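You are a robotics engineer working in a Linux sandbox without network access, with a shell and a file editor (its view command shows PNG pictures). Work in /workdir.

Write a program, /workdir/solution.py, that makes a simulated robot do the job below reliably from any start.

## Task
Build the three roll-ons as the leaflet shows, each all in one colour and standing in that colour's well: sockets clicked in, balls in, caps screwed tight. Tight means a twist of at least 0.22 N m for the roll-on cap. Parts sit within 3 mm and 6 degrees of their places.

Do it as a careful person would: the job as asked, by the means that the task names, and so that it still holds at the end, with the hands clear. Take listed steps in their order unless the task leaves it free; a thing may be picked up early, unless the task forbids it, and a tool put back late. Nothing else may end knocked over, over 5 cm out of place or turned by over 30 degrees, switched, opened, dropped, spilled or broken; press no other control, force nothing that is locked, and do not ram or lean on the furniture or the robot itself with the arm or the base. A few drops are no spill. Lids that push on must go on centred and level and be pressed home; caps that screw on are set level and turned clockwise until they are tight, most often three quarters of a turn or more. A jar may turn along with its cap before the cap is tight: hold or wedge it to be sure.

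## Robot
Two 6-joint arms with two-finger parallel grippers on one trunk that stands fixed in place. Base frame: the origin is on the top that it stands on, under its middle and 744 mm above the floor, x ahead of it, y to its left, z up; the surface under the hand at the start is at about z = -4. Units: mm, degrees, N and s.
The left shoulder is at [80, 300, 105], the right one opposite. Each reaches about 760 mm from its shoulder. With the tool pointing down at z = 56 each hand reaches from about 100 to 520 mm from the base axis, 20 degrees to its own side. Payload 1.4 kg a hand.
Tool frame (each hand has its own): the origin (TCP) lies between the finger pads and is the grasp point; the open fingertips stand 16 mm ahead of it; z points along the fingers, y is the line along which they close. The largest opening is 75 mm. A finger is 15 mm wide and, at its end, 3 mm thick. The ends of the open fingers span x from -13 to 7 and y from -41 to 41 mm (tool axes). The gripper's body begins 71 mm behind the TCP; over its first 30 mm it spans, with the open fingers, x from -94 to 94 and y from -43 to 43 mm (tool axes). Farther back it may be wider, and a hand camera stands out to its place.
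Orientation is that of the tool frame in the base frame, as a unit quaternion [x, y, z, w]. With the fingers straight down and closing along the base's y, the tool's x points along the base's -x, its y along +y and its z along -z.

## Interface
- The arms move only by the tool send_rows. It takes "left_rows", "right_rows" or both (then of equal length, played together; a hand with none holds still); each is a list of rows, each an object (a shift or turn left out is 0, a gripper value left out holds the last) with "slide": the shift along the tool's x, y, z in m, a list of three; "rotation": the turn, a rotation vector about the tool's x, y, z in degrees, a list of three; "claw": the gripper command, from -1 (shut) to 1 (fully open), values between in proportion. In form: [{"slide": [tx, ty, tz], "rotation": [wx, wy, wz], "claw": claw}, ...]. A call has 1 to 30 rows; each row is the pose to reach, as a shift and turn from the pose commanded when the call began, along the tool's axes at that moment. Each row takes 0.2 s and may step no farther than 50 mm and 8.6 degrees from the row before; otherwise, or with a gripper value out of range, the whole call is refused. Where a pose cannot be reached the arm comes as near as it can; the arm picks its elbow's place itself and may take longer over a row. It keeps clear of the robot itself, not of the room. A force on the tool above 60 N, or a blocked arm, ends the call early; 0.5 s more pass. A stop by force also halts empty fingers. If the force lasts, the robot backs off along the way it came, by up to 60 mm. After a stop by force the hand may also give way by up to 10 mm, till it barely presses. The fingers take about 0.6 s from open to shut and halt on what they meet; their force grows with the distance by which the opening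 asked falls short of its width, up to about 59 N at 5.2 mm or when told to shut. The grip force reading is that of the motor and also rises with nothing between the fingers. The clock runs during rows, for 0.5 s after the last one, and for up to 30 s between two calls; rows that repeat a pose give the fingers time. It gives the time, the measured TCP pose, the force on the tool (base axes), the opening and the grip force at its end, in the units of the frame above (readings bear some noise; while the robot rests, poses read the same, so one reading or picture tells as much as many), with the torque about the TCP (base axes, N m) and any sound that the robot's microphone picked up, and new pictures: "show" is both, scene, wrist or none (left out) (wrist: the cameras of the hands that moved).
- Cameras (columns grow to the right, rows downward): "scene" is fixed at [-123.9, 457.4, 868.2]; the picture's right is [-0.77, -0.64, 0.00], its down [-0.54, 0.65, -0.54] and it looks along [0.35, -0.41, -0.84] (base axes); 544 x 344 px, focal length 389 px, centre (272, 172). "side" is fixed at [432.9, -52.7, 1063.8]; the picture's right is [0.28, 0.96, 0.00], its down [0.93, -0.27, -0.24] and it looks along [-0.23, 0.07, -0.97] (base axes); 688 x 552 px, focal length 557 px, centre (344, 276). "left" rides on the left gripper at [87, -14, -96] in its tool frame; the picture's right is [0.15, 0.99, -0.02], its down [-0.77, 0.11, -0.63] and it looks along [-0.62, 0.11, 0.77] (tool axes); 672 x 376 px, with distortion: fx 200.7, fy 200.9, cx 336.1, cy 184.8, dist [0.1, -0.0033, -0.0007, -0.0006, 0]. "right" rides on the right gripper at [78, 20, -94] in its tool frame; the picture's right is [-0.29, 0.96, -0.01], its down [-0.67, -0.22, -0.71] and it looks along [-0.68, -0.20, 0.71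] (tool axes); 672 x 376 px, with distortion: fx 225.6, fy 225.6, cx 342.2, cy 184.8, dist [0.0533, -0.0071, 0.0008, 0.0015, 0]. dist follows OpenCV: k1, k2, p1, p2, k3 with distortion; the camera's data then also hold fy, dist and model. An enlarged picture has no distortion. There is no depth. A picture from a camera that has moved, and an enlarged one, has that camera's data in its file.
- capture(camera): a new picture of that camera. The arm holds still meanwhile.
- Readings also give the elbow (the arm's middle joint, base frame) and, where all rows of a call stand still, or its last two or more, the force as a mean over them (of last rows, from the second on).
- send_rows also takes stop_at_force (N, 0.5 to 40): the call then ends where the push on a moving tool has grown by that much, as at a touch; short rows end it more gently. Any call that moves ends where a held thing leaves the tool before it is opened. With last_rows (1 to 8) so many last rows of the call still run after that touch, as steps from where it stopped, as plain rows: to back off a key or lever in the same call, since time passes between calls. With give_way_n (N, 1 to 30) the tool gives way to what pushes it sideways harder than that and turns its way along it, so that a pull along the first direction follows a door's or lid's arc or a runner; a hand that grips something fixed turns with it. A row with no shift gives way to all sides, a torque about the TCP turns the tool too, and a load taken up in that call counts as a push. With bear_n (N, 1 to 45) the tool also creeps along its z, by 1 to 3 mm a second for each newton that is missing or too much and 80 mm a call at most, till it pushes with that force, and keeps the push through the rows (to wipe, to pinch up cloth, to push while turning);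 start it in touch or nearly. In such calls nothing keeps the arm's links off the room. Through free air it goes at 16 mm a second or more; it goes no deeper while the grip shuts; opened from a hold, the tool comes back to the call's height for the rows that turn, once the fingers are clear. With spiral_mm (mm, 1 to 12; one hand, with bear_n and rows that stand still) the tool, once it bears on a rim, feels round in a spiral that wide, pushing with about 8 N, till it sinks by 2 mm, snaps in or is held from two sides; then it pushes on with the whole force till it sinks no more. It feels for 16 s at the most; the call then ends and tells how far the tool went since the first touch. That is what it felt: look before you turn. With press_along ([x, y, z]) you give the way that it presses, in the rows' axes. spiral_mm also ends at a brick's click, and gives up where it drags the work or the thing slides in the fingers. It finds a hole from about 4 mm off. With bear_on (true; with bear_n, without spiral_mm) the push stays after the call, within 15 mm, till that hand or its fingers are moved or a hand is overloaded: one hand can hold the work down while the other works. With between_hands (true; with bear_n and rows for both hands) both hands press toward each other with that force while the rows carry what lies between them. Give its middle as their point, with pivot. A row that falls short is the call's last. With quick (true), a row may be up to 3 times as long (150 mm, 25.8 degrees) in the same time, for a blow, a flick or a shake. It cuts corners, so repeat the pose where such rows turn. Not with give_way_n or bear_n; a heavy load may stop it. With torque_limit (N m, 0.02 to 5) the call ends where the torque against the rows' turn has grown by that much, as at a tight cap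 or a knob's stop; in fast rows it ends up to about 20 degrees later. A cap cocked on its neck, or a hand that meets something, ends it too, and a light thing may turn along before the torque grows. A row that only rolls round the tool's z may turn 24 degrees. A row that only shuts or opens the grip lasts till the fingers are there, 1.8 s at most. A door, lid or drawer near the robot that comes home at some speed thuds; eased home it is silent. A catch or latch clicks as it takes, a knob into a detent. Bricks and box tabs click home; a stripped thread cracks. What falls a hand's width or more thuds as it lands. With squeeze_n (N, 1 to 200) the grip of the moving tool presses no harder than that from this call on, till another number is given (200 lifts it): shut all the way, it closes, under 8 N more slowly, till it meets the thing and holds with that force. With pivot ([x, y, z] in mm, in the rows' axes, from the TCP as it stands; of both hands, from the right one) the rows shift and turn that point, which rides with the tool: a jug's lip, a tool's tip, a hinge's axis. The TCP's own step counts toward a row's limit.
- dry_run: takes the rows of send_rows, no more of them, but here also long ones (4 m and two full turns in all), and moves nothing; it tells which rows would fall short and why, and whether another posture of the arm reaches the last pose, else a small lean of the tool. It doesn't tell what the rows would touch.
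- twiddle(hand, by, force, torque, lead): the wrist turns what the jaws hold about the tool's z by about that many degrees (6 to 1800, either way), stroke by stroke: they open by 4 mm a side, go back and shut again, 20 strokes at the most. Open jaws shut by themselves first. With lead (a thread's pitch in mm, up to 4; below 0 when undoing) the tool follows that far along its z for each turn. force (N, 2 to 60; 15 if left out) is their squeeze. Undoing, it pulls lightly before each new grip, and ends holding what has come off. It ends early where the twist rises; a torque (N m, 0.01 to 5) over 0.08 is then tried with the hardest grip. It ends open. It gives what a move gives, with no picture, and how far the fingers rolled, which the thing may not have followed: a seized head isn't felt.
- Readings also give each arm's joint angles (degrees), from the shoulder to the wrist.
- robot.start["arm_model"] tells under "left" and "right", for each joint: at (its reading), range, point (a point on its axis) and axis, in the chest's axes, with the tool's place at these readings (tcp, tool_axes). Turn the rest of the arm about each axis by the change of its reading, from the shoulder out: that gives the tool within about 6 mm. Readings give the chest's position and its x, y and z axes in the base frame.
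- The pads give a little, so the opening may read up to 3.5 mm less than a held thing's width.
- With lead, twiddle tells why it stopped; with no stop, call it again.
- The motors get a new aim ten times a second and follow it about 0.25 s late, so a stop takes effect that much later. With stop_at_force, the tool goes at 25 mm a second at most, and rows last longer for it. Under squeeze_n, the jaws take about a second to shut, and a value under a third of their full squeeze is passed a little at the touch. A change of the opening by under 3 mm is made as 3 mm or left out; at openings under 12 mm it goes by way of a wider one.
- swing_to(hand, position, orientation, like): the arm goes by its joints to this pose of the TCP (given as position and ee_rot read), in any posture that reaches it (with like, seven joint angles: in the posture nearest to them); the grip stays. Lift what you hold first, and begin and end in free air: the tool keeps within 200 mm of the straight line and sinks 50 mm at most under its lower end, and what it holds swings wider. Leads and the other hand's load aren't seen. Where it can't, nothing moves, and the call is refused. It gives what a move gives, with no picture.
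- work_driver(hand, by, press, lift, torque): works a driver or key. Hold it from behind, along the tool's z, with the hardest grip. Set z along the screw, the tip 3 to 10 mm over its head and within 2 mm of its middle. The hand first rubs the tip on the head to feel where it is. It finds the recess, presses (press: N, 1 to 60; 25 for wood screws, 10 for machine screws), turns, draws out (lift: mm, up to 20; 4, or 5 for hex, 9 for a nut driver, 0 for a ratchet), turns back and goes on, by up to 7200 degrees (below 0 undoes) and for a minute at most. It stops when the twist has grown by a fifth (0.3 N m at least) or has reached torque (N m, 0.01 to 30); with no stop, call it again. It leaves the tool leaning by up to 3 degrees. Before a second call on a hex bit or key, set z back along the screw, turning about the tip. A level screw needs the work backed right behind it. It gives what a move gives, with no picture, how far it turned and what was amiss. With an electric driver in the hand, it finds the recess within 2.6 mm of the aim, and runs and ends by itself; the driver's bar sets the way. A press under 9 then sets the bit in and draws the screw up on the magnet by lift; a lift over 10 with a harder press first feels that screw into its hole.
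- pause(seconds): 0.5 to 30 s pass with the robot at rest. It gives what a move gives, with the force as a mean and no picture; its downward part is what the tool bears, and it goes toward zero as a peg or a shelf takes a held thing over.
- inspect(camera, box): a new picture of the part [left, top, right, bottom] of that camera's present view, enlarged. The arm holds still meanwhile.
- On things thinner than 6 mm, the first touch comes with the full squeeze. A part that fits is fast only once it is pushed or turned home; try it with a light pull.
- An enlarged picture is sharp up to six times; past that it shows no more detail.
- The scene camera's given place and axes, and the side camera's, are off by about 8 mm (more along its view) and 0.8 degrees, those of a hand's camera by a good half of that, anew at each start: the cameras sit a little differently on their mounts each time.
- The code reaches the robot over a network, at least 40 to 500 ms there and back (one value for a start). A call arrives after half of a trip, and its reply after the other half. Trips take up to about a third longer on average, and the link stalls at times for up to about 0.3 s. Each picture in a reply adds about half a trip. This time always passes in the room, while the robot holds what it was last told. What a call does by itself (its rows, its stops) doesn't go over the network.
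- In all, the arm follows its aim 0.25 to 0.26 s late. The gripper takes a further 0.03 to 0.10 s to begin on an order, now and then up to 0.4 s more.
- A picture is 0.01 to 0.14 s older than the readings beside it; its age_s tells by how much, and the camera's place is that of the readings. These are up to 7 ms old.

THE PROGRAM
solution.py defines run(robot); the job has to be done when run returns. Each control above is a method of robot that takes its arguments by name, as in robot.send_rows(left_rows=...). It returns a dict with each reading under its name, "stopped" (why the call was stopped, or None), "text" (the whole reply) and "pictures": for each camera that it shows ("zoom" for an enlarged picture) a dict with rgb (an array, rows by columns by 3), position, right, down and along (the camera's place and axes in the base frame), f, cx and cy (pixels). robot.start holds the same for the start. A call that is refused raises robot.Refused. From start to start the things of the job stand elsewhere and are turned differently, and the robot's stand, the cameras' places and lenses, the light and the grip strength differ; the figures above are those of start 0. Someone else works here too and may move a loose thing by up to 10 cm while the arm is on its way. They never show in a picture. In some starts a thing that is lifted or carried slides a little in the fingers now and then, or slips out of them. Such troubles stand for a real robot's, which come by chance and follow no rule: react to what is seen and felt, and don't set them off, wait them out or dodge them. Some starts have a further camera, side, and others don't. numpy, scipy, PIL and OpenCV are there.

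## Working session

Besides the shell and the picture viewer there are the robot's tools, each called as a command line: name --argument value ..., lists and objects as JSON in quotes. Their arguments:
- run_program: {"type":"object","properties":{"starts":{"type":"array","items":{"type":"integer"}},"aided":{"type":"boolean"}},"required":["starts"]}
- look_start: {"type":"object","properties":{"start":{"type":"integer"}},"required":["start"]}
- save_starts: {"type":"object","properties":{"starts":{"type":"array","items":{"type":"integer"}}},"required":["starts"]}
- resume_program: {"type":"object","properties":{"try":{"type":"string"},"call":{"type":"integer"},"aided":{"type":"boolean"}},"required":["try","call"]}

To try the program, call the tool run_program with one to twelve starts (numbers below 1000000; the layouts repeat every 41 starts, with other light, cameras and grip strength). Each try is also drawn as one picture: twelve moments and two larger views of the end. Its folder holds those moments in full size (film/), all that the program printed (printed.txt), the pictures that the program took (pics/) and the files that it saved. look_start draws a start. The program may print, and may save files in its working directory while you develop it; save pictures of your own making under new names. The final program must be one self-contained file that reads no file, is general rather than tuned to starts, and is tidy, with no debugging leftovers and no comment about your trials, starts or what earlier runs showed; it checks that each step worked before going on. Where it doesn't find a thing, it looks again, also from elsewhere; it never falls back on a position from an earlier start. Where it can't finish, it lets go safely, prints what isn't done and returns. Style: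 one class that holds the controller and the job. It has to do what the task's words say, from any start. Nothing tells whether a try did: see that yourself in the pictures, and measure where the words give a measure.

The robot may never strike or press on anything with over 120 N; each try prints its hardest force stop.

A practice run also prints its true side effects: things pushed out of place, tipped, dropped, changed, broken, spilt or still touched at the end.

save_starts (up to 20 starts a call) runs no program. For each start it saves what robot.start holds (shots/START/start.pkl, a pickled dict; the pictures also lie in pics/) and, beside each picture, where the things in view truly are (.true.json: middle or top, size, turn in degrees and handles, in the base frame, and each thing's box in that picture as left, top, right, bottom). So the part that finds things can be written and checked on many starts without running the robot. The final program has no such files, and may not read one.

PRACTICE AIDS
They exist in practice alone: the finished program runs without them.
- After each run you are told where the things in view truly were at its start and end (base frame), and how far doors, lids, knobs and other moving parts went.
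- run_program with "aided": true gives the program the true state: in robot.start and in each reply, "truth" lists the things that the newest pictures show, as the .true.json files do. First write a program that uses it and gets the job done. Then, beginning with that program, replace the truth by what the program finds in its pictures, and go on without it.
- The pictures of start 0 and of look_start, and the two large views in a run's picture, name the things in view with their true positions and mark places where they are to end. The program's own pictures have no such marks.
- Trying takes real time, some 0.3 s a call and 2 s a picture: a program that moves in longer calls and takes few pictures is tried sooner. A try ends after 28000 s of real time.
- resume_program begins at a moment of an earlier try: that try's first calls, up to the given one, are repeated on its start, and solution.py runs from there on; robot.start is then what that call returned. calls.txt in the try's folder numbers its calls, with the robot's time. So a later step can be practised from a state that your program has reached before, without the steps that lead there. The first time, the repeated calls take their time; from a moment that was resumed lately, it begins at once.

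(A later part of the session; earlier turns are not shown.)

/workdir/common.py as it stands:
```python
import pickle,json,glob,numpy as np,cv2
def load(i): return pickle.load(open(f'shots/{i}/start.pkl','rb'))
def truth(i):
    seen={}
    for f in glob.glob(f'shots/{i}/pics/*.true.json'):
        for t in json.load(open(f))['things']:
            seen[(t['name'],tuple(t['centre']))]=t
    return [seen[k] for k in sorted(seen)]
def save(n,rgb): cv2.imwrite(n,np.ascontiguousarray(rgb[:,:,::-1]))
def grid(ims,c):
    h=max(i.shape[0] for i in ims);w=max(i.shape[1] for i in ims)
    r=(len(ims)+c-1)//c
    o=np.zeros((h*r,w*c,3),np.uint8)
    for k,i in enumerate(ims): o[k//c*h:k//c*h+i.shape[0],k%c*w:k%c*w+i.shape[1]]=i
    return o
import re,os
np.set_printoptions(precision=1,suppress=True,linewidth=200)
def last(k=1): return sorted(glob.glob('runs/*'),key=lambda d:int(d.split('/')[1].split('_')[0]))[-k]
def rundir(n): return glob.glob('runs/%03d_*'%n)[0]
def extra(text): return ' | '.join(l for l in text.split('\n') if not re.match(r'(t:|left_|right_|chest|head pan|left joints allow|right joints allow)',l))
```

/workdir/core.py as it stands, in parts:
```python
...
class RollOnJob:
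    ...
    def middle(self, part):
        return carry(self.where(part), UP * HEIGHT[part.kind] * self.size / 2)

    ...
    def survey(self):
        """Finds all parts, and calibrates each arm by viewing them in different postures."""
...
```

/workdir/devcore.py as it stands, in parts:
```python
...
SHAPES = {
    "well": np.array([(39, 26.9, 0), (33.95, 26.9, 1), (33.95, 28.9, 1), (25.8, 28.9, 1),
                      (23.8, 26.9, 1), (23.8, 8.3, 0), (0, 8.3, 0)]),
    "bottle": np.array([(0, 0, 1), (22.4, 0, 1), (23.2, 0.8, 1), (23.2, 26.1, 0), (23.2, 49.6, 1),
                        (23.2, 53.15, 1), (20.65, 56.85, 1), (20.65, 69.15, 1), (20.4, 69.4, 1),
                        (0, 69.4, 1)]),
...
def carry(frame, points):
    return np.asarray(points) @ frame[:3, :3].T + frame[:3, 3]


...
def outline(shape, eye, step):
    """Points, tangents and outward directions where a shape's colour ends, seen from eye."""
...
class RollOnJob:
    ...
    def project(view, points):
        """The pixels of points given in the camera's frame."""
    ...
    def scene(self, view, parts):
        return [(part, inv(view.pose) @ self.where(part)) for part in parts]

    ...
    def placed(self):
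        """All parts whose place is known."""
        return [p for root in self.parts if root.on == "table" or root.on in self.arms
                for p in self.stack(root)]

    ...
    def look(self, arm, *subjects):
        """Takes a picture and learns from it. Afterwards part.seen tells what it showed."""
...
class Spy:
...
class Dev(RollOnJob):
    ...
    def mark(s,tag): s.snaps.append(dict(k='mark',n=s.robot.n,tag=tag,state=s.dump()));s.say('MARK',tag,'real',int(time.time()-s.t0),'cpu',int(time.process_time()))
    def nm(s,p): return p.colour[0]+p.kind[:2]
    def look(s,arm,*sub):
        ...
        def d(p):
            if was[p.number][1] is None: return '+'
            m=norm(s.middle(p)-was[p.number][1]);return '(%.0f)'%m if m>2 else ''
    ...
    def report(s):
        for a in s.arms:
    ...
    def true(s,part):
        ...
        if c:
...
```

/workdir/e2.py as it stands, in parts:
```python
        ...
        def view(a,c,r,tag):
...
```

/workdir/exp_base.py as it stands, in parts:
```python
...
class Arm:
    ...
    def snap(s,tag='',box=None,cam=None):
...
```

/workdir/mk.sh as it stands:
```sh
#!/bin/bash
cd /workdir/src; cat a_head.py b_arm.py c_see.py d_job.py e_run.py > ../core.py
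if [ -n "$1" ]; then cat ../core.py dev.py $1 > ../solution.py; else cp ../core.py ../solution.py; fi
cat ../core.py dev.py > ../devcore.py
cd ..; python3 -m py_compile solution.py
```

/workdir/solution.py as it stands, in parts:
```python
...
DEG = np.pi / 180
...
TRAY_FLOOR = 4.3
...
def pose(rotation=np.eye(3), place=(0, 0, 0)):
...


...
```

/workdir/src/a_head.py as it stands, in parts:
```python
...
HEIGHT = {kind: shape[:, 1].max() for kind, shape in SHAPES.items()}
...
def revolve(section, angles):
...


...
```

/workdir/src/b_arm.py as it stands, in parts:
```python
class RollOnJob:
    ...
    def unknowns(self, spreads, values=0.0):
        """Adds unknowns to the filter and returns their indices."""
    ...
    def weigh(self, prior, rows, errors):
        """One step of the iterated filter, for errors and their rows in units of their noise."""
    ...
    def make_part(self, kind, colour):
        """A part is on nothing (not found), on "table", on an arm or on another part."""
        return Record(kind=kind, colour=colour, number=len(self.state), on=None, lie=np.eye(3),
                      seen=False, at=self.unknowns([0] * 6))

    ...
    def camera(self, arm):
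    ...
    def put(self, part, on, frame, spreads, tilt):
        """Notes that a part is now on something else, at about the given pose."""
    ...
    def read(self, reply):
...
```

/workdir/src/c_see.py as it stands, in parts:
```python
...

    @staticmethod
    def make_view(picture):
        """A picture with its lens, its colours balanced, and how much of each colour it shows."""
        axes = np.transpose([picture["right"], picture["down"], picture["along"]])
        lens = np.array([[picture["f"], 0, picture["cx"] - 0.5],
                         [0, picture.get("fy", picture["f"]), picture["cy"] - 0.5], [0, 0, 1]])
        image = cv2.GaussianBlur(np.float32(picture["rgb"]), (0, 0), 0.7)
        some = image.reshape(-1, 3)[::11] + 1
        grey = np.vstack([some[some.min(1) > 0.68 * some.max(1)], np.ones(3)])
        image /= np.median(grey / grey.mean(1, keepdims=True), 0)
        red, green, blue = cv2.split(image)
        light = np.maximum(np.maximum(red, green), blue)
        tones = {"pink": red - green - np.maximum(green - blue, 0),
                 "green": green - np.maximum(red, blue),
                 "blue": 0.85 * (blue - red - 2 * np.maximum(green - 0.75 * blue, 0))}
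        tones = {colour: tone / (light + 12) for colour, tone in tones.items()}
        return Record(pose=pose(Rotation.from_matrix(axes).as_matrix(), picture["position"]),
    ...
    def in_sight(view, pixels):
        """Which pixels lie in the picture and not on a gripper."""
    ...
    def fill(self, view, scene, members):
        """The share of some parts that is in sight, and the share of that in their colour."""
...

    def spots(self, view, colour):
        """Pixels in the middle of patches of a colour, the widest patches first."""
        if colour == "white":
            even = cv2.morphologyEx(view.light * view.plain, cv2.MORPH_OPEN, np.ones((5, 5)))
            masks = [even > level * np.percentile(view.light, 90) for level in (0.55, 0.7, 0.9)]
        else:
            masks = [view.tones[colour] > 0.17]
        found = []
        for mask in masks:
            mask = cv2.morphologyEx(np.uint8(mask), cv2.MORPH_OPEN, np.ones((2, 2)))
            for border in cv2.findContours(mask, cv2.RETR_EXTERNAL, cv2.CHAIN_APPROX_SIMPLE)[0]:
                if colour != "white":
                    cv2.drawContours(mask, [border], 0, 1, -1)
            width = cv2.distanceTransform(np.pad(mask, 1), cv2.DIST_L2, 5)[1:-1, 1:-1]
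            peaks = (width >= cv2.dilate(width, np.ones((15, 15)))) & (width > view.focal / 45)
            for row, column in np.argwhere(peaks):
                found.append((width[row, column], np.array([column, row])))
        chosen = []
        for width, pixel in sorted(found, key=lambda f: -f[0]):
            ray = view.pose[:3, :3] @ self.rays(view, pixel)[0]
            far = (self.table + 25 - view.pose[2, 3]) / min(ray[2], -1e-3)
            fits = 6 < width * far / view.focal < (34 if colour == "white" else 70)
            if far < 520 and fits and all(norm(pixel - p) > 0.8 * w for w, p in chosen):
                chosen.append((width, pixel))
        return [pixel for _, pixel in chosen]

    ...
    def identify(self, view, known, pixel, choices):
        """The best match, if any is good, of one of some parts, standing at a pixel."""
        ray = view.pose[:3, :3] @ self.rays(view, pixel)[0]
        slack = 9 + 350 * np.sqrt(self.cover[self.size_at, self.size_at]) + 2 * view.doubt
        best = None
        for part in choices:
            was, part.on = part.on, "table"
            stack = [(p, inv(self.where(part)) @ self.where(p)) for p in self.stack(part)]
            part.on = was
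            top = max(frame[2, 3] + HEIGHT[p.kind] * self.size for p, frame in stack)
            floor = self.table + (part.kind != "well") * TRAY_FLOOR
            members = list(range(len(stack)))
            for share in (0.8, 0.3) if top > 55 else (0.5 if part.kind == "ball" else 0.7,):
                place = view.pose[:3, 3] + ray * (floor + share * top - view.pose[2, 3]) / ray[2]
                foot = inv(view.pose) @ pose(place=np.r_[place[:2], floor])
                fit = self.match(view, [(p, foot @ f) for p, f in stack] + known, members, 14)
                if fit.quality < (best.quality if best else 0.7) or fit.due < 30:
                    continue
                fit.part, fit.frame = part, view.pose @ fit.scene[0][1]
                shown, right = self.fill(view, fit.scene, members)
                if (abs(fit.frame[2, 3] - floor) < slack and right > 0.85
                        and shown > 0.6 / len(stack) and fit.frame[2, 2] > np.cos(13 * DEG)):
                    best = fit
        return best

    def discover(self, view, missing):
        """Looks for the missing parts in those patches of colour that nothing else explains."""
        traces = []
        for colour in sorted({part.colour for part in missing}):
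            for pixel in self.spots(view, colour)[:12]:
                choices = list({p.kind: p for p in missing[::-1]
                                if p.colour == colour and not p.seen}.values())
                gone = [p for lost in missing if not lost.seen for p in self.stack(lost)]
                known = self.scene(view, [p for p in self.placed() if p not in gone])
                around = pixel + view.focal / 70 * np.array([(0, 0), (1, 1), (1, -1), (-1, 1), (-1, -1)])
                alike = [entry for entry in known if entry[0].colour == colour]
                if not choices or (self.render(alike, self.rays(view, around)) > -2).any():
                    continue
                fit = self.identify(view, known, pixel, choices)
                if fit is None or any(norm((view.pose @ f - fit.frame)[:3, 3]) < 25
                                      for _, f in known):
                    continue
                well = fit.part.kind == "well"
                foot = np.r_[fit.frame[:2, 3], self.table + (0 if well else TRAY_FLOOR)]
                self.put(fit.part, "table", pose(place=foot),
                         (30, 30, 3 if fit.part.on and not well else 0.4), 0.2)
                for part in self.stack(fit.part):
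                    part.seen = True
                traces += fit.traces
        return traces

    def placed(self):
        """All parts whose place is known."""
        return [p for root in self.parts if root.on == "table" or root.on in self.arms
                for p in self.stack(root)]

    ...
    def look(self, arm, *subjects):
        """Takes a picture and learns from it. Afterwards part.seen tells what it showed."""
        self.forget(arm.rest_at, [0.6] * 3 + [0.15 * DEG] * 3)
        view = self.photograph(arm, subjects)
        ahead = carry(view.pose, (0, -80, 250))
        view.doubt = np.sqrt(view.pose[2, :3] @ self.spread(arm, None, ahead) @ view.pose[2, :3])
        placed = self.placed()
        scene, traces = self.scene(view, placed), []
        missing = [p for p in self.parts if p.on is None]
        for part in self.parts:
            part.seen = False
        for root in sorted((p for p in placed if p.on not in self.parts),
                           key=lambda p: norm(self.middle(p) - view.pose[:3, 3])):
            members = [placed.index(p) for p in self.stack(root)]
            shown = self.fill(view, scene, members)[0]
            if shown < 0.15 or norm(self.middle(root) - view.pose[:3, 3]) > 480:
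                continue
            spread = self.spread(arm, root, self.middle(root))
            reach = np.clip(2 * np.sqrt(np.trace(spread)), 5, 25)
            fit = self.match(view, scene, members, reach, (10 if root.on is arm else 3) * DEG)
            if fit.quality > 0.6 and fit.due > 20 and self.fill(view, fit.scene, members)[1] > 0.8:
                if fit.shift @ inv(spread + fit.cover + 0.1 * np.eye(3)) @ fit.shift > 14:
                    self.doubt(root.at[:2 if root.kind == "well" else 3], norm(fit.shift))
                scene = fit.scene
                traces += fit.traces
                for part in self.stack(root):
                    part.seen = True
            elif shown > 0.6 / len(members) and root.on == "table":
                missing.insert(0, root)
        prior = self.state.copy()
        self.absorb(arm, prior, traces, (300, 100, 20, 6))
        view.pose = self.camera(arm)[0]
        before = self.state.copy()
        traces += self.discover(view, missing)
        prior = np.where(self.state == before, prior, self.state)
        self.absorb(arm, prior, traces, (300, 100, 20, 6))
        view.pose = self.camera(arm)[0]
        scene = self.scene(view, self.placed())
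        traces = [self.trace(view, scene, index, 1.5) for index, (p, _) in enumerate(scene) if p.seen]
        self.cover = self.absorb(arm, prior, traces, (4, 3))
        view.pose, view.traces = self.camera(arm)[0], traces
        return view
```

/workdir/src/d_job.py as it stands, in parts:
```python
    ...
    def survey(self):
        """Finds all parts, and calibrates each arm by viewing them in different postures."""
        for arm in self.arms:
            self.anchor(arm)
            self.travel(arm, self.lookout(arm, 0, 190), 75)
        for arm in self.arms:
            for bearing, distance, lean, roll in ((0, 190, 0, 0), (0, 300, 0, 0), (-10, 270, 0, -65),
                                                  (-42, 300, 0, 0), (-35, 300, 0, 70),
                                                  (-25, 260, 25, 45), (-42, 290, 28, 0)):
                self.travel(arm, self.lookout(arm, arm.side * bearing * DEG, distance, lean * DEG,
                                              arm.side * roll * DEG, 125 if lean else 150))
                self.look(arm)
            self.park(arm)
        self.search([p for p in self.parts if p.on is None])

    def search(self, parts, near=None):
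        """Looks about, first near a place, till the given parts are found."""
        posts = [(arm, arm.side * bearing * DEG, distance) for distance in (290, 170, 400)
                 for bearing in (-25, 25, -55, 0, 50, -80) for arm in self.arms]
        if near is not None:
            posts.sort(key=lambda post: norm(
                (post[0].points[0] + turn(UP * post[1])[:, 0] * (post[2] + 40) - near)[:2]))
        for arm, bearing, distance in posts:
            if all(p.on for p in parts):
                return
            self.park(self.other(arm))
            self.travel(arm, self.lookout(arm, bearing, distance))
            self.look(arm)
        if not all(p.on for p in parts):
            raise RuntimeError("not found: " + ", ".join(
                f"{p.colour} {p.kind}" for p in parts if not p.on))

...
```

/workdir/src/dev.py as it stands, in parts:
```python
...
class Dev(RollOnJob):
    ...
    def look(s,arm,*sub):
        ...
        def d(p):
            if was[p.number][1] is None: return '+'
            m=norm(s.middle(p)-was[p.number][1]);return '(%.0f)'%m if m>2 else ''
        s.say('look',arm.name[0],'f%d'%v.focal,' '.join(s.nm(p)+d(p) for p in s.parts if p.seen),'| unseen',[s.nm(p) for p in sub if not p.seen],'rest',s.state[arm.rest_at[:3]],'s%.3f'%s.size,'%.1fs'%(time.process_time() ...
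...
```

```bash
cd /workdir && cat > viz.py <<'E'
from common import *
from devcore import *
def overlay(j,view,rgb,k=1.5):
    im=cv2.resize(rgb,None,fx=k,fy=k,interpolation=cv2.INTER_CUBIC)
    for part,frame in j.scene(view,j.placed()):
        if frame[2,3]<20: continue
        eye=inv(frame)[:3,3]
        own,_,_=outline(SHAPES[part.kind],eye/j.size,2)
        px=j.project(view,carry(frame,own*j.size))
        for p in px:
            if abs(p).max()<2000: cv2.circle(im,tuple(int(round(v)) for v in (p+0.5)*k-0.5),1 if k>1.6 else 0,(255,255,0) if part.seen else (255,0,0),-1)
        c=px.mean(0)
        if abs(c).max()<2000: cv2.putText(im,j.nm(part),tuple(int(v) for v in c*k),0,0.45,(255,255,255),1)
    return im
E
cat > t1.py <<'E'
from viz import *; import sys
class Fake:
    Refused=KeyError
    def __init__(s,i): s.start=load(i)
    def capture(s,camera): return dict(pictures={camera:s.start['pictures'][camera]},text='')
ims=[]
for i in map(int,sys.argv[1:]):
    j=Dev(Fake(i));j.robot.out=[]
    for a in j.arms:
        v=j.look(a);ims.append(overlay(j,v,j.robot.start['pictures'][a.name]['rgb'],1.2))
save('tmp/a.png',grid(ims,2))
E
python3 t1.py 5 8 16 27
```

```text
(no output)
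```

View /workdir/tmp/a.png

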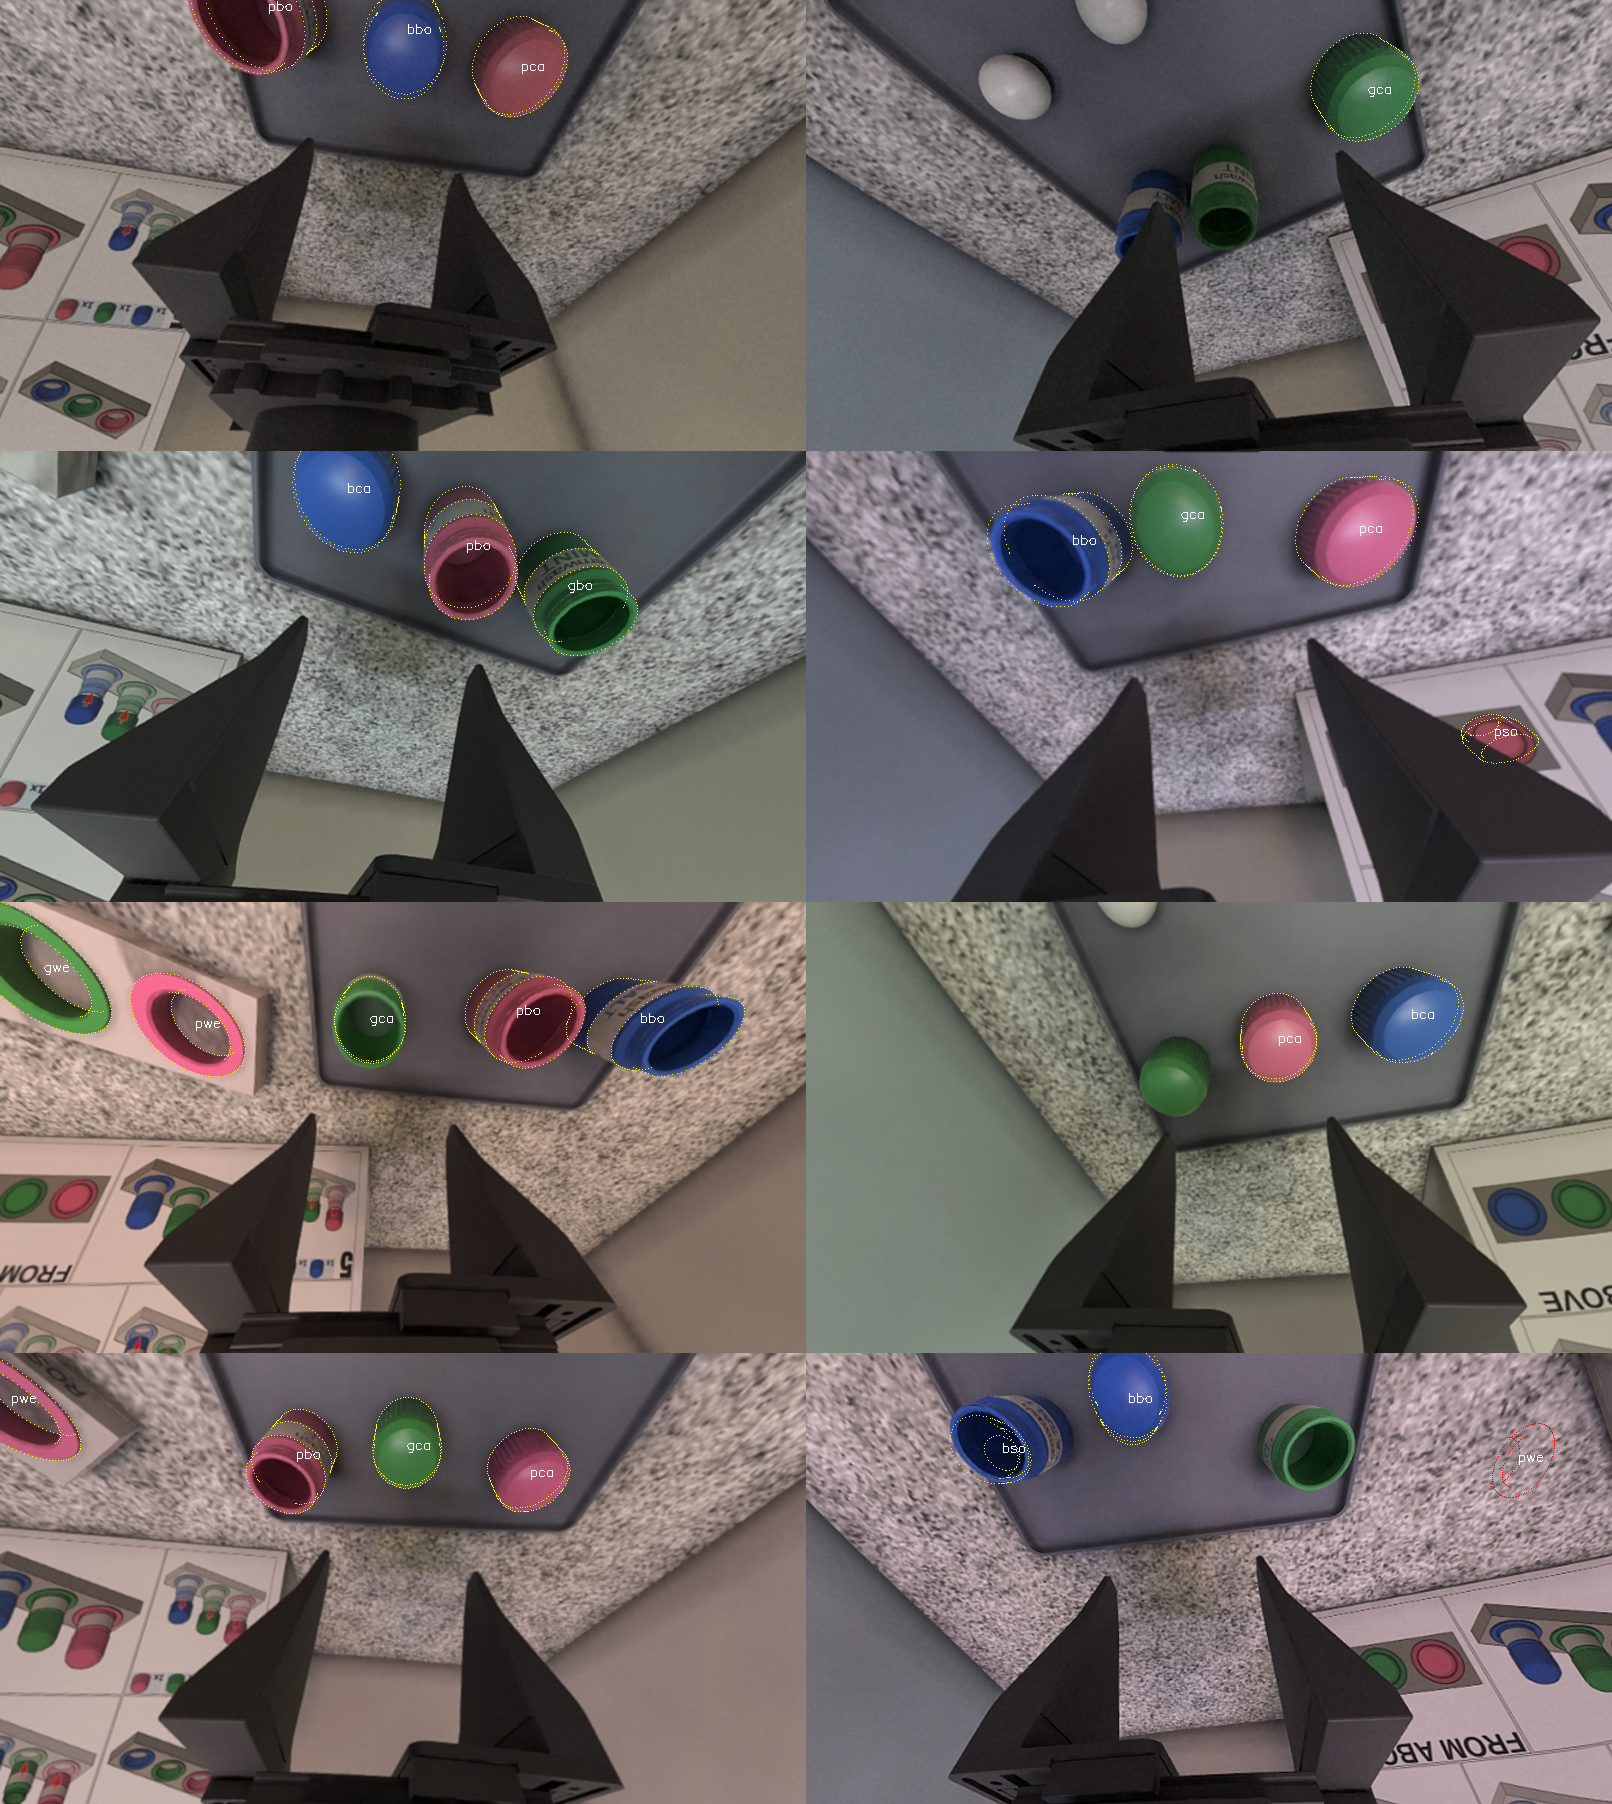

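```bash
cd /workdir && cat > src/m2.py <<'E'
def main(s):
    s.search=lambda *a,**k:None
    s.survey();s.report();s.mark('surveyed')
E
./mk.sh m2.py
```

```text
(no output)
```

run_program --starts '[5,8]' --aided true

```text
start 5: the program crashed; ended at 8 s after 5 calls; force stops 0; side effects: none; picture: runs/009_start5/film.png
truly, at the start (base frame, mm): marble holder middle [341.0, -21.0, 13.0], turned 95.0 degrees; roll-on bottle middle [363.0, 214.0, 38.0], turned -3.0 degrees; roller ball middle [312.0, -259.0, 20.0], turned 29.0 degrees; roll-on bottle middle [449.0, -322.0, 38.0], turned -147.0 degrees; roller ball middle [327.0, -335.0, 20.0], turned -22.0 degrees; roll-on bottle middle [449.0, -381.0, 38.0], turned -178.0 degrees; roller ball middle [342.0, -411.0, 20.0], turned -71.0 degrees; ball socket middle [276.0, 207.0, 15.0], turned -83.0 degrees; roll-on cap middle [353.0, 364.0, 27.0], turned 103.0 degrees; ball socket middle [227.0, 366.0, 15.0], turned 126.0 degrees; roll-on cap middle [416.0, -220.0, 27.0], turned 14.0 degrees; ball socket middle [230.0, 300.0, 15.0], turned -88.0 degrees; roll-on cap middle [360.0, 291.0, 27.0], turned -96.0 degrees; parts tray middle [384.0, -324.0, 6.0], turned -79.0 degrees; parts tray middle [307.0, 293.0, 6.0], turned -83.0 degrees; roll-on set leaflet middle [641.0, -36.0, 131.0], turned -85.0 degrees
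truly, at the end (base frame, mm): marble holder middle [341.0, -21.0, 13.0], turned 95.0 degrees; roll-on bottle middle [363.0, 214.0, 38.0], turned -3.0 degrees; roller ball middle [312.0, -259.0, 20.0], turned 29.0 degrees; roll-on bottle middle [449.0, -322.0, 38.0], turned -147.0 degrees; roller ball middle [327.0, -335.0, 20.0], turned -22.0 degrees; roll-on bottle middle [449.0, -381.0, 38.0], turned -178.0 degrees; roller ball middle [342.0, -411.0, 20.0], turned -71.0 degrees; ball socket middle [276.0, 207.0, 15.0], turned -83.0 degrees; roll-on cap middle [353.0, 364.0, 27.0], turned 103.0 degrees; ball socket middle [227.0, 366.0, 15.0], turned 126.0 degrees; roll-on cap middle [416.0, -220.0, 27.0], turned 14.0 degrees; ball socket middle [230.0, 300.0, 15.0], turned -88.0 degrees; roll-on cap middle [360.0, 291.0, 27.0], turned -96.0 degrees; parts tray middle [307.0, 293.0, 6.0], turned -83.0 degrees; parts tray middle [384.0, -324.0, 6.0], turned -79.0 degrees
Traceback (most recent call last):
  File "solution.py", line 1137, in run
    job.mark('end')
    ~~~~~~~~^^^^^^^
  File "solution.py", line 1102, in mark
    def mark(s,tag): s.snaps.append(dict(k='mark',n=s.robot.n,tag=tag,state=s.dump()));s.say('MARK',tag,'real',int(time.time()-s.t0),'cpu',int(time.process_time()))
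                                                                            ~~~~~~^^
  File "solution.py", line 1101, in dump
    return pickle.dumps(d)
           ~~~~~~~~~~~~^^^
AttributeError: Can't get local object 'main.<locals>.<lambda>'

start 8: the program crashed; ended at 7 s after 5 calls; force stops 0; side effects: none; picture: runs/009_start8/film.png
truly, at the start (base frame, mm): marble holder middle [325.0, 18.0, 9.0], turned 65.0 degrees; roll-on bottle middle [371.0, 325.0, 33.0], turned 43.0 degrees; roller ball middle [250.0, -205.0, 15.0], turned 48.0 degrees; roll-on bottle middle [377.0, 396.0, 33.0], turned -55.0 degrees; roller ball middle [247.0, -287.0, 15.0], turned 94.0 degrees; roll-on bottle middle [343.0, -363.0, 33.0], turned -46.0 degrees; roller ball middle [244.0, -369.0, 15.0], turned 107.0 degrees; ball socket middle [257.0, 366.0, 10.0], turned -76.0 degrees; roll-on cap middle [384.0, -209.0, 22.0], turned -128.0 degrees; ball socket middle [253.0, 268.0, 10.0], turned -119.0 degrees; roll-on cap middle [349.0, -303.0, 22.0], turned -153.0 degrees; ball socket middle [261.0, 447.0, 10.0], turned 100.0 degrees; roll-on cap middle [364.0, 258.0, 22.0], turned 95.0 degrees; parts tray middle [313.0, 346.0, 1.0], turned -96.0 degrees; parts tray middle [302.0, -289.0, 1.0], turned -92.0 degrees; roll-on set leaflet middle [619.0, -40.0, 126.0], turned -92.0 degrees
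truly, at the end (base frame, mm): marble holder middle [325.0, 18.0, 9.0], turned 65.0 degrees; roll-on bottle middle [371.0, 325.0, 33.0], turned 43.0 degrees; roller ball middle [250.0, -205.0, 15.0], turned 48.0 degrees; roll-on bottle middle [377.0, 396.0, 33.0], turned -55.0 degrees; roller ball middle [247.0, -287.0, 15.0], turned 94.0 degrees; roll-on bottle middle [343.0, -363.0, 33.0], turned -46.0 degrees; roller ball middle [244.0, -369.0, 15.0], turned 107.0 degrees; ball socket middle [257.0, 366.0, 10.0], turned -76.0 degrees; roll-on cap middle [384.0, -209.0, 22.0], turned -128.0 degrees; ball socket middle [253.0, 268.0, 10.0], turned -119.0 degrees; roll-on cap middle [349.0, -303.0, 22.0], turned -153.0 degrees; ball socket middle [261.0, 447.0, 10.0], turned 100.0 degrees; roll-on cap middle [364.0, 258.0, 22.0], turned 95.0 degrees; parts tray middle [302.0, -289.0, 1.0], turned -92.0 degrees; parts tray middle [313.0, 346.0, 1.0], turned -96.0 degrees; roll-on set leaflet middle [619.0, -40.0, 126.0], turned -92.0 degrees
Traceback (most recent call last):
  File "solution.py", line 1137, in run
    job.mark('end')
    ~~~~~~~~^^^^^^^
  File "solution.py", line 1102, in mark
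    def mark(s,tag): s.snaps.append(dict(k='mark',n=s.robot.n,tag=tag,state=s.dump()));s.say('MARK',tag,'real',int(time.time()-s.t0),'cpu',int(time.process_time()))
                                                                            ~~~~~~^^
  File "solution.py", line 1101, in dump
    return pickle.dumps(d)
           ~~~~~~~~~~~~^^^
AttributeError: Can't get local object 'main.<locals>.<lambda>'
```

```bash
cd /workdir && cat > src/m2.py <<'E'
def main(s):
    Dev.search=lambda *a,**k:None
    s.survey();s.report();s.mark('surveyed')
E
./mk.sh m2.py
cat > t2.py <<'E'
from viz import *; import sys
class Fake:
    Refused=KeyError
    def __init__(s,i): s.start=load(i)
    def capture(s,camera): return dict(pictures={camera:s.start['pictures'][camera]},text='')
res={}
for i in range(0,40):
    j=Dev(Fake(i));j.robot.out=[]
    for a in j.arms:
        v=j.look(a);j.robot.truth=truth(i)
        for p,fr in j.scene(v,j.placed()):
            if not p.seen or p.kind in('ball','well') or norm(j.middle(p)-j.true(p)[1])>30: continue
            an=np.arange(24)*np.pi/12;top=HEIGHT[p.kind]
            L=[]
            for r in (18.8,11,6):
                z=top if p.kind!='cap' else np.interp(r,[0,11,19.5],[48,47.4,44.5])
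                px=j.project(v,carry(fr,revolve((r*j.size,z*j.size),an)));ok=j.in_sight(v,px);c,w=px[ok].round().astype(int).T
                L.append(v.light[w,c])
            res.setdefault(p.kind,[]).append(np.median(np.r_[L[1],L[2]])/np.median(L[0]))
for k in res: print(k,np.sort(np.array(res[k])*100).round().astype(int))
E
python3 t2.py 2>&1 | tail -20
```

```text
bottle [19 20 20 20 22 22 22 22 23 23 24 24 24 25 25 25 25 25 25 25 25 26 26 27 27 27 27 27 27 28 29 29 29 29 29 30 30 30 30 30 31 31 31 31 31 31 31 31 31 32 32 32 32 32 32 32 32 32 32 32 32 33 34 34 34 34 34 34 34 35 35 35 35
 36 36 36 36 37 37 37 37 38 38 39 39 40 40 40 41 41 42 48 55 71 83]
cap [ 97  98  98 100 101 102 102 102 102 102 102 102 103 103 103 103 104 104 104 104 104 104 105 105 105 105 105 105 105 105 105 105 105 105 106 106 106 106 106 106 106 106 106 106 106 106 106 106 106 107 107 107 107 107
 107 108 108 108 108 108 108 108 108 108 108 108 108 108 109 109 109 109 109 109 109 109 109 109 109 110 110 110 110 110 110 110 111 111 111 111 111 112 112 112 112 112 112 113 115 115 119 121 134]
socket [ 41  48  49  49  50  53  54  55  56  56  57  58  61  63  63  65  65 125]
```

```bash
cd /workdir && python3 - <<'E'
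p='src/c_see.py';s=open(p).read()
s=s.replace('''    def spots(self, view, colour):''','''    def is_hollow(self, view, part, frame):
        """Whether the top of a part is darker in its middle than on its rim."""
        lights = []
        for radius in (9, 18.8):
            ring = revolve((radius, HEIGHT[part.kind]), np.arange(24) * np.pi / 12) * self.size
            pixels = np.clip(self.project(view, carry(frame, ring)).round(), 0, view.corner)
            lights.append(np.median(view.light[tuple(pixels.astype(int).T[::-1])]))
        return lights[0] < 0.88 * lights[1]

    def spots(self, view, colour):''')
s=s.replace('''                shown, right = self.fill(view, fit.scene, members)
                if (abs''','''                shown, right = self.fill(view, fit.scene, members)
                if (part.kind in ("bottle", "socket", "cap")
                        and self.is_hollow(view, *fit.scene[0]) == (part.kind == "cap")):
                    continue
                if (abs''')
s=s.replace('''                well = fit.part.kind == "well"
                foot = np.r_[fit.frame[:2, 3], self.table + (0 if well else TRAY_FLOOR)]
                self.put(fit.part, "table", pose(place=foot),
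                         (30, 30, 3 if fit.part.on and not well else 0.4), 0.2)
''','''                self.put(fit.part, "table", pose(place=fit.frame[:3, 3]), (30, 30, 30), 5)
                fit.part.first_eye = view.pose[:3, 3]
''')
s=s.replace('''        missing = [p for p in self.parts if p.on is None]
''','''        missing = [p for p in self.parts if not self.is_found(p)]
''')
s=s.replace('''            elif shown > 0.6 / len(members) and root.on == "table":
                missing.insert(0, root)
''','''            elif shown > 0.6 / len(members) and root.on == "table":
                missing.insert(0, root)
                if root.first_eye is not None:
                    root.on = None
''')
s=s.replace('''        view.pose, view.traces = self.camera(arm)[0], traces
''','''        for part in self.parts:
            if part.seen and not self.is_found(part) and norm(
                    part.first_eye - view.pose[:3, 3]) > 40:
                self.confirm(part)
        view.pose, view.traces = self.camera(arm)[0], traces
''')
s=s.replace('''    def placed(self):''','''    @staticmethod
    def is_found(part):
        """A part counts as found once it has been seen from two places."""
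        return part.on is not None and part.first_eye is None

    def confirm(self, part):
        """Takes a part as found, and as standing upright on the table or on a tray."""
        part.first_eye, at = None, part.at[2:5]
        errors = self.state[at] - (0 if part.kind == "well" else TRAY_FLOOR, 0, 0)
        noise = np.array([0.4, 0.2 * DEG, 0.2 * DEG])
        if errors[0] ** 2 > 9 * (self.cover[at[0], at[0]] + noise[0] ** 2):
            noise[0] = 2 * abs(errors[0])
        rows = np.eye(len(self.state))[at] / noise[:, None]
        self.state, self.cover = self.weigh(self.state, rows, errors / noise)

    def placed(self):''')
open(p,'w').write(s)
p='src/b_arm.py';s=open(p).read()
s=s.replace("seen=False, at=self.unknowns([0] * 6))","seen=False, first_eye=None, at=self.unknowns([0] * 6))")
open(p,'w').write(s)
p='src/d_job.py';s=open(p).read()
s=s.replace("self.search([p for p in self.parts if p.on is None])","self.search(self.parts)")
s=s.replace("if all(p.on for p in parts):","if all(map(self.is_found, parts)):").replace("if not all(p.on for p in parts):","if not all(map(self.is_found, parts)):").replace("for p in parts if not p.on))","for p in parts if not self.is_found(p)))")
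open(p,'w').write(s)
p='src/dev.py';s=open(p).read()
s=s.replace("if was[p.number][1] is None: return '+'","if was[p.number][1] is None: return '+'\n            if p.first_eye is not None: return '?%.0f'%norm(s.middle(p)-was[p.number][1])")
open(p,'w').write(s)
E
./mk.sh m2.py; python3 t0.py 4 9; grep -n "def main" -A3 solution.py
```

```text
4 size 0.94 (0.87) [('pbo', 19), ('gbo', 34), ('pca', 14), ('gca', 12)] ['0.9s', '0.9s']
5 size 0.94 (1.00) [('pbo', 3), ('pca', 6), ('gca', 20), ('bca', 2)] ['0.7s', '0.9s']
6 size 0.94 (0.89) [('pbo', 9), ('gbo', 8), ('pca', 12), ('gca', 6), ('bca', 14)] ['0.7s', '0.8s']
7 size 0.94 (0.93) [('pbo', 4), ('gbo', 8), ('bbo', 8), ('pca', 10), ('bca', 5)] ['1.0s', '0.9s']
8 size 0.94 (1.00) [('pbo', 21), ('gbo', 22), ('bbo', 25), ('pca', 28), ('gca', 24), ('bca', 21)] ['0.8s', '0.8s']
1171:def main(s):
1172-    Dev.search=lambda *a,**k:None
1173-    s.survey();s.report();s.mark('surveyed')
```

run_program --starts '[5,8]' --aided true

```text
start 5: the program ran to its end; ended at 66 s after 34 calls; force stops 0; side effects: none; picture: runs/010_start5/film.png
truly, at the start (base frame, mm): marble holder middle [341.0, -21.0, 13.0], turned 95.0 degrees; roll-on bottle middle [363.0, 214.0, 38.0], turned -3.0 degrees; roller ball middle [312.0, -259.0, 20.0], turned 29.0 degrees; roll-on bottle middle [449.0, -322.0, 38.0], turned -147.0 degrees; roller ball middle [327.0, -335.0, 20.0], turned -22.0 degrees; roll-on bottle middle [449.0, -381.0, 38.0], turned -178.0 degrees; roller ball middle [342.0, -411.0, 20.0], turned -71.0 degrees; ball socket middle [276.0, 207.0, 15.0], turned -83.0 degrees; roll-on cap middle [353.0, 364.0, 27.0], turned 103.0 degrees; ball socket middle [227.0, 366.0, 15.0], turned 126.0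 degrees; roll-on cap middle [416.0, -220.0, 27.0], turned 14.0 degrees; ball socket middle [230.0, 300.0, 15.0], turned -88.0 degrees; roll-on cap middle [360.0, 291.0, 27.0], turned -96.0 degrees; parts tray middle [384.0, -324.0, 6.0], turned -79.0 degrees; parts tray middle [307.0, 293.0, 6.0], turned -83.0 degrees; roll-on set leaflet middle [641.0, -36.0, 131.0], turned -85.0 degrees
truly, at the end (base frame, mm): marble holder middle [341.0, -21.0, 13.0], turned 95.0 degrees; roll-on bottle middle [363.0, 214.0, 38.0], turned -3.0 degrees; roller ball middle [312.0, -259.0, 20.0], turned 29.0 degrees; roll-on bottle middle [449.0, -322.0, 38.0], turned -147.0 degrees; roller ball middle [327.0, -335.0, 20.0], turned -22.0 degrees; roll-on bottle middle [449.0, -381.0, 38.0], turned -178.0 degrees; roller ball middle [342.0, -411.0, 20.0], turned -71.0 degrees; ball socket middle [276.0, 207.0, 15.0], turned -83.0 degrees; roll-on cap middle [353.0, 364.0, 27.0], turned 103.0 degrees; ball socket middle [227.0, 366.0, 15.0], turned 126.0 degrees; roll-on cap middle [416.0, -220.0, 27.0], turned 14.0 degrees; ball socket middle [230.0, 300.0, 15.0], turned -88.0 degrees; roll-on cap middle [360.0, 291.0, 27.0], turned -96.0 degrees; parts tray middle [307.0, 293.0, 6.0], turned -83.0 degrees; parts tray middle [384.0, -324.0, 6.0], turned -79.0 degrees
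solution.py:1157: RuntimeWarning: invalid value encountered in sqrt
  sd=np.sqrt(np.diag(s.cover));s.say(a.name,'base',s.state[a.base_at[:3]],s.state[a.base_at[3:5]]/DEG,'off',s.state[a.joints_at[0]]/DEG,'play*10',s.state[a.joints_at[3]]/DEG*10,'mount',s.state[a.mount_at[:3]],'+-',sd[a.mount_at[:3]],'drag*10',a.drag/DEG*10)

start 8: the program ran to its end; ended at 57 s after 34 calls; force stops 0; side effects: none; picture: runs/010_start8/film.png
truly, at the start (base frame, mm): marble holder middle [325.0, 18.0, 9.0], turned 65.0 degrees; roll-on bottle middle [371.0, 325.0, 33.0], turned 43.0 degrees; roller ball middle [250.0, -205.0, 15.0], turned 48.0 degrees; roll-on bottle middle [377.0, 396.0, 33.0], turned -55.0 degrees; roller ball middle [247.0, -287.0, 15.0], turned 94.0 degrees; roll-on bottle middle [343.0, -363.0, 33.0], turned -46.0 degrees; roller ball middle [244.0, -369.0, 15.0], turned 107.0 degrees; ball socket middle [257.0, 366.0, 10.0], turned -76.0 degrees; roll-on cap middle [384.0, -209.0, 22.0], turned -128.0 degrees; ball socket middle [253.0, 268.0, 10.0], turned -119.0 degrees; roll-on cap middle [349.0, -303.0, 22.0], turned -153.0 degrees; ball socket middle [261.0, 447.0, 10.0], turned 100.0 degrees; roll-on cap middle [364.0, 258.0, 22.0], turned 95.0 degrees; parts tray middle [313.0, 346.0, 1.0], turned -96.0 degrees; parts tray middle [302.0, -289.0, 1.0], turned -92.0 degrees; roll-on set leaflet middle [619.0, -40.0, 126.0], turned -92.0 degrees
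truly, at the end (base frame, mm): marble holder middle [325.0, 18.0, 9.0], turned 65.0 degrees; roll-on bottle middle [371.0, 325.0, 33.0], turned 43.0 degrees; roller ball middle [250.0, -205.0, 15.0], turned 48.0 degrees; roll-on bottle middle [377.0, 396.0, 33.0], turned -55.0 degrees; roller ball middle [247.0, -287.0, 15.0], turned 94.0 degrees; roll-on bottle middle [343.0, -363.0, 33.0], turned -46.0 degrees; roller ball middle [244.0, -369.0, 15.0], turned 107.0 degrees; ball socket middle [257.0, 366.0, 10.0], turned -76.0 degrees; roll-on cap middle [384.0, -209.0, 22.0], turned -128.0 degrees; ball socket middle [253.0, 268.0, 10.0], turned -119.0 degrees; roll-on cap middle [349.0, -303.0, 22.0], turned -153.0 degrees; ball socket middle [261.0, 447.0, 10.0], turned 100.0 degrees; roll-on cap middle [364.0, 258.0, 22.0], turned 95.0 degrees; parts tray middle [302.0, -289.0, 1.0], turned -92.0 degrees; parts tray middle [313.0, 346.0, 1.0], turned -96.0 degrees
solution.py:1157: RuntimeWarning: invalid value encountered in sqrt
  sd=np.sqrt(np.diag(s.cover));s.say(a.name,'base',s.state[a.base_at[:3]],s.state[a.base_at[3:5]]/DEG,'off',s.state[a.joints_at[0]]/DEG,'play*10',s.state[a.joints_at[3]]/DEG*10,'mount',s.state[a.mount_at[:3]],'+-',sd[a.mount_at[:3]],'drag*10',a.drag/DEG*10)
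```

```bash
cd /workdir && cat runs/010_start5/out.txt runs/010_start8/out.txt | cut -c1-330
```

```text
#6 7.6 look l f217 bwe+ bbo+ pso+ pca+ bca+ | unseen [] rest [-0. 0. -0.] s0.945 0.8s
#8 10.8 look l f217 pbo+ pca(17) bca(11) | unseen [] rest [ 0.1 0. -0.1] s0.998 0.5s
#10 15.6 look l f217 bwe(3) pbo(2) pso(2) bca | unseen [] rest [-0. -0. -0.2] s0.991 0.6s
#12 19.4 look l f217 bwe pbo pso bca | unseen [] rest [-0. 0.1 0.1] s0.998 0.6s
#14 24.2 look l f217 bwe(2) pbo pso | unseen [] rest [ 0.3 -0.1 0. ] s0.996 0.7s
#16 27.6 look l f217 pbo(3) pso(3) gso+ bso+ pca(3) bca(3) | unseen [] rest [ 0.2 -0.1 0. ] s0.993 0.7s
#18 32.1 look l f217 bwe pbo | unseen [] rest [ 0.1 0.2 -0.2] s0.996 0.5s
#21 37.5 look r f256 pwe+ gbo+ bbo+ | unseen [] rest [0. 0. 0.] s0.995 0.6s
#23 40.4 look r f256 gbo(12) bbo(11) wba+ gca+ | unseen [] rest [-0.2 0.1 0.1] s0.991 0.5s
#25 45.2 look r f256 pwe(2) gwe+ gbo bbo gca(4) | unseen [] rest [-0. 0. -0.1] s0.991 0.6s
#27 49.1 look r f256 pwe(6) gwe(8) bwe gbo(3) pso(2) wba?78 gca(4) | unseen [] rest [ 0.1 -0. -0.1] s0.994 0.6s
#29 54.0 look r f256 pwe gwe gbo bbo gca | unseen [] rest [-0. -0.1 -0.4] s0.994 0.6s
#31 57.2 look r f256 pwe gbo bbo wba(2) gca | unseen [] rest [ 0. -0.1 -0.3] s0.995 0.6s
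#33 61.5 look r f256 pwe gwe pbo gbo pso gca | unseen [] rest [ 0. 0. -0.] s0.996 0.6s
#34 65.8 left base [10. -0.4 -0.1] [-0.2 -1.4] off [-0.4 -0. 0.3 1.8 -0.7 0.8] play*10 [-0.6 -0.2 0.4 -0.9 -0.8 0.1] mount [ 2.7 5.2 -3.6] +- [1.2 1.7 1.3] drag*10 [2.1 6.1 5.6 5.3 3.4 3.5]
#34 65.8 right base [-9.5 -2.9 -2.2] [-0.1 -0.4] off [ 0.2 -0.5 -0. -2.6 -0.2 4.1] play*10 [-1.3 0. 0.3 -0.3 -0.5 -0.3] mount [-1.3 0.6 3.3] +- [1.2 1.6 1.4] drag*10 [2.4 6.5 6.2 4.7 3.1 3.3]
#34 65.8 table -0.7 size 0.996 pwe[ 348 -100 14] gwe[340 -20 14] bwe[332 60 14] pbo[361 214 38] gbo[ 450 -319 38] bbo[ 451 -378 38] pso[273 207 16] gso[223 364 15] bso[228 298 16] wba[ 313 -257 21] pca[349 363 28] gca[ 416 -218 27] bca[357 291 28]
#34 65.8 MARK surveyed real 47 cpu 9
#34 65.8 MARK end real 47 cpu 9
#6 6.6 look l f237 bwe+ pbo+ pso+ gso+ bca+ | unseen [] rest [ 0. -0. 0.] s0.941 0.9s
#8 9.4 look l f237 bwe(19) pbo(14) gbo+ bca(21) | unseen [] rest [ 0.1 -0.1 0.1] s0.988 0.6s
#10 13.8 look l f237 gwe+ bwe(6) pbo(4) gso(4) bca(5) | unseen [] rest [ 0.1 -0.1 0.4] s0.997 0.6s
#12 17.1 look l f237 pwe+ gwe(3) bwe(3) pbo(2) bca | unseen [] rest [ 0.2 0.1 -0. ] s1.012 0.6s
#14 21.4 look l f237 gwe(6) bwe(4) pso(4) gso(4) bso+ bca | unseen [] rest [0. 0. 0.2] s1.002 0.6s
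#16 24.1 look l f237 bwe(2) pbo(2) gbo(4) pso(3) gso(2) bso(9) bca(2) | unseen [] rest [-0.1 0.3 0.2] s0.997 0.8s
#18 28.2 look l f237 pwe gwe bwe pca+ gca+ bca | unseen [] rest [-0.1 0. -0.4] s0.999 0.6s
#21 33.0 look r f220 pwe(3) bbo+ wba+ gca(5) | unseen [] rest [-0. 0. 0.] s1.003 0.5s
#23 35.5 look r f220 bbo(7) pca(3) gca | unseen [] rest [-0.1 -0.1 0.1] s1.002 0.4s
#25 39.6 look r f220 pwe(2) gwe(2) bwe(2) bbo(3) wba(7) wba+ pca(2) gca(3) | unseen [] rest [-0. 0.1 -0.1] s1.001 0.5s
#27 42.9 look r f220 pwe gwe bwe bbo gso wba pca gca | unseen [] rest [ 0.1 -0.1 -0.1] s1.002 0.5s
#29 47.2 look r f220 pwe wba wba(3) pca gca | unseen [] rest [ 0. -0.2 -0.2] s1.002 0.4s
#31 49.8 look r f220 bbo wba wba pca gca | unseen [] rest [-0.2 -0.1 -0.1] s1.002 0.4s
#33 53.7 look r f220 pwe gwe bwe gso pca bca | unseen [] rest [ 0.1 -0. 0. ] s1.003 0.5s
#34 57.1 left base [-8.1 -4.3 0.1] [ 0.3 -0.6] off [-0. 0.3 0.1 -1.8 1.2 -1.7] play*10 [-1.7 -0.5 -0.3 -1. -0.3 -0.2] mount [-2.7 -1.2 3. ] +- [1.2 1.6 1.3] drag*10 [3. 6.2 5.6 5.1 3. 3.3]
#34 57.1 right base [-5.2 -0.1 -0.3] [ 0. -0.7] off [-0.1 0.3 -0. -1.2 -0.1 0.7] play*10 [-1.4 -0.2 0.2 -0.7 -1.2 -0.3] mount [ 2.3 3.3 13.6] +- [1.1 1.5 1.5] drag*10 [2.6 6.9 6.3 6.2 3.8 4.1]
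#34 57.1 table -3.5 size 1.003 pwe[290 -55 11] gwe[325 18 11] bwe[359 92 11] pbo[370 325 35] gbo[376 396 35] bbo[ 343 -362 35] pso[255 365 13] gso[252 267 11] bso[259 445 14] wba[ 250 -204 18] wba[ 247 -286 18] pca[ 384 -208 25] gca[ 349 -302 25] bca[363 257 25]
#34 57.1 MARK surveyed real 43 cpu 8
#34 57.1 MARK end real 43 cpu 8
```

```bash
cd /workdir && cat >> viz.py <<'E'
class Fake:
    Refused=KeyError
    def __init__(s,start): s.start=start;s.pic=None
    def get(s):
        p=dict(s.pic);p['rgb']=cv2.imdecode(p['rgb'],1);return p
    def capture(s,camera): return dict(pictures={camera:s.get()},text='')
    def inspect(s,camera,box): return dict(pictures={'zoom':s.get()},text='')
def getlog(d):
    if not d.startswith('runs'): d=glob.glob('runs/'+d.replace('_','_start'))[0]
    return pickle.load(open(d+'/log.pkl','rb'))
def restore(snap):
    j=Dev.__new__(Dev);j.__dict__.update(pickle.loads(snap['state']));j.robot=Spy(Fake({}));j.snaps=[];j.moves=[];j.t0=0
    return j
def relook(j,sn,sync=True):
    if sync:
        for a,b in zip(j.arms,pickle.loads(sn['state'])['arms']): a.q,a.play,a.opening=b.q,b.play,b.opening
    j.robot.r.pic=sn['pic'];j.robot.n=sn['n']-1
    arm=[a for a in j.arms if a.name==sn['arm']][0]
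    v=j.look(arm,*[p for p in j.parts if p.number in sn['sub']]);j.robot.truth=sn['truth'];v.rgb=j.robot.r.get()['rgb'];j.snaps=[]
    return v
E
cat > rp.py <<'E'
# rp.py run_start first last [i]: replay looks with call numbers in the range; i = each from its own logged state
from viz import *; import sys
snaps=[s for s in getlog(sys.argv[1])[0] if s['k']=='look' and int(sys.argv[2])<=s['n']<=int(sys.argv[3])]
j=restore(snaps[0]);ims=[]
for sn in snaps:
    if len(sys.argv)>4: j=restore(sn)
    v=relook(j,sn);print(j.robot.out[-1]);im=overlay(j,v,v.rgb,1.0 if len(snaps)>6 else 1.4);cv2.putText(im,str(sn['n']),(5,20),0,0.7,(0,255,255),2);ims.append(im)
save('tmp/a.png',grid(ims,3 if len(ims)>6 else min(2,len(ims))))
E
python3 rp.py 010_5 21 33 >/dev/null
```

```text
(no output)
```

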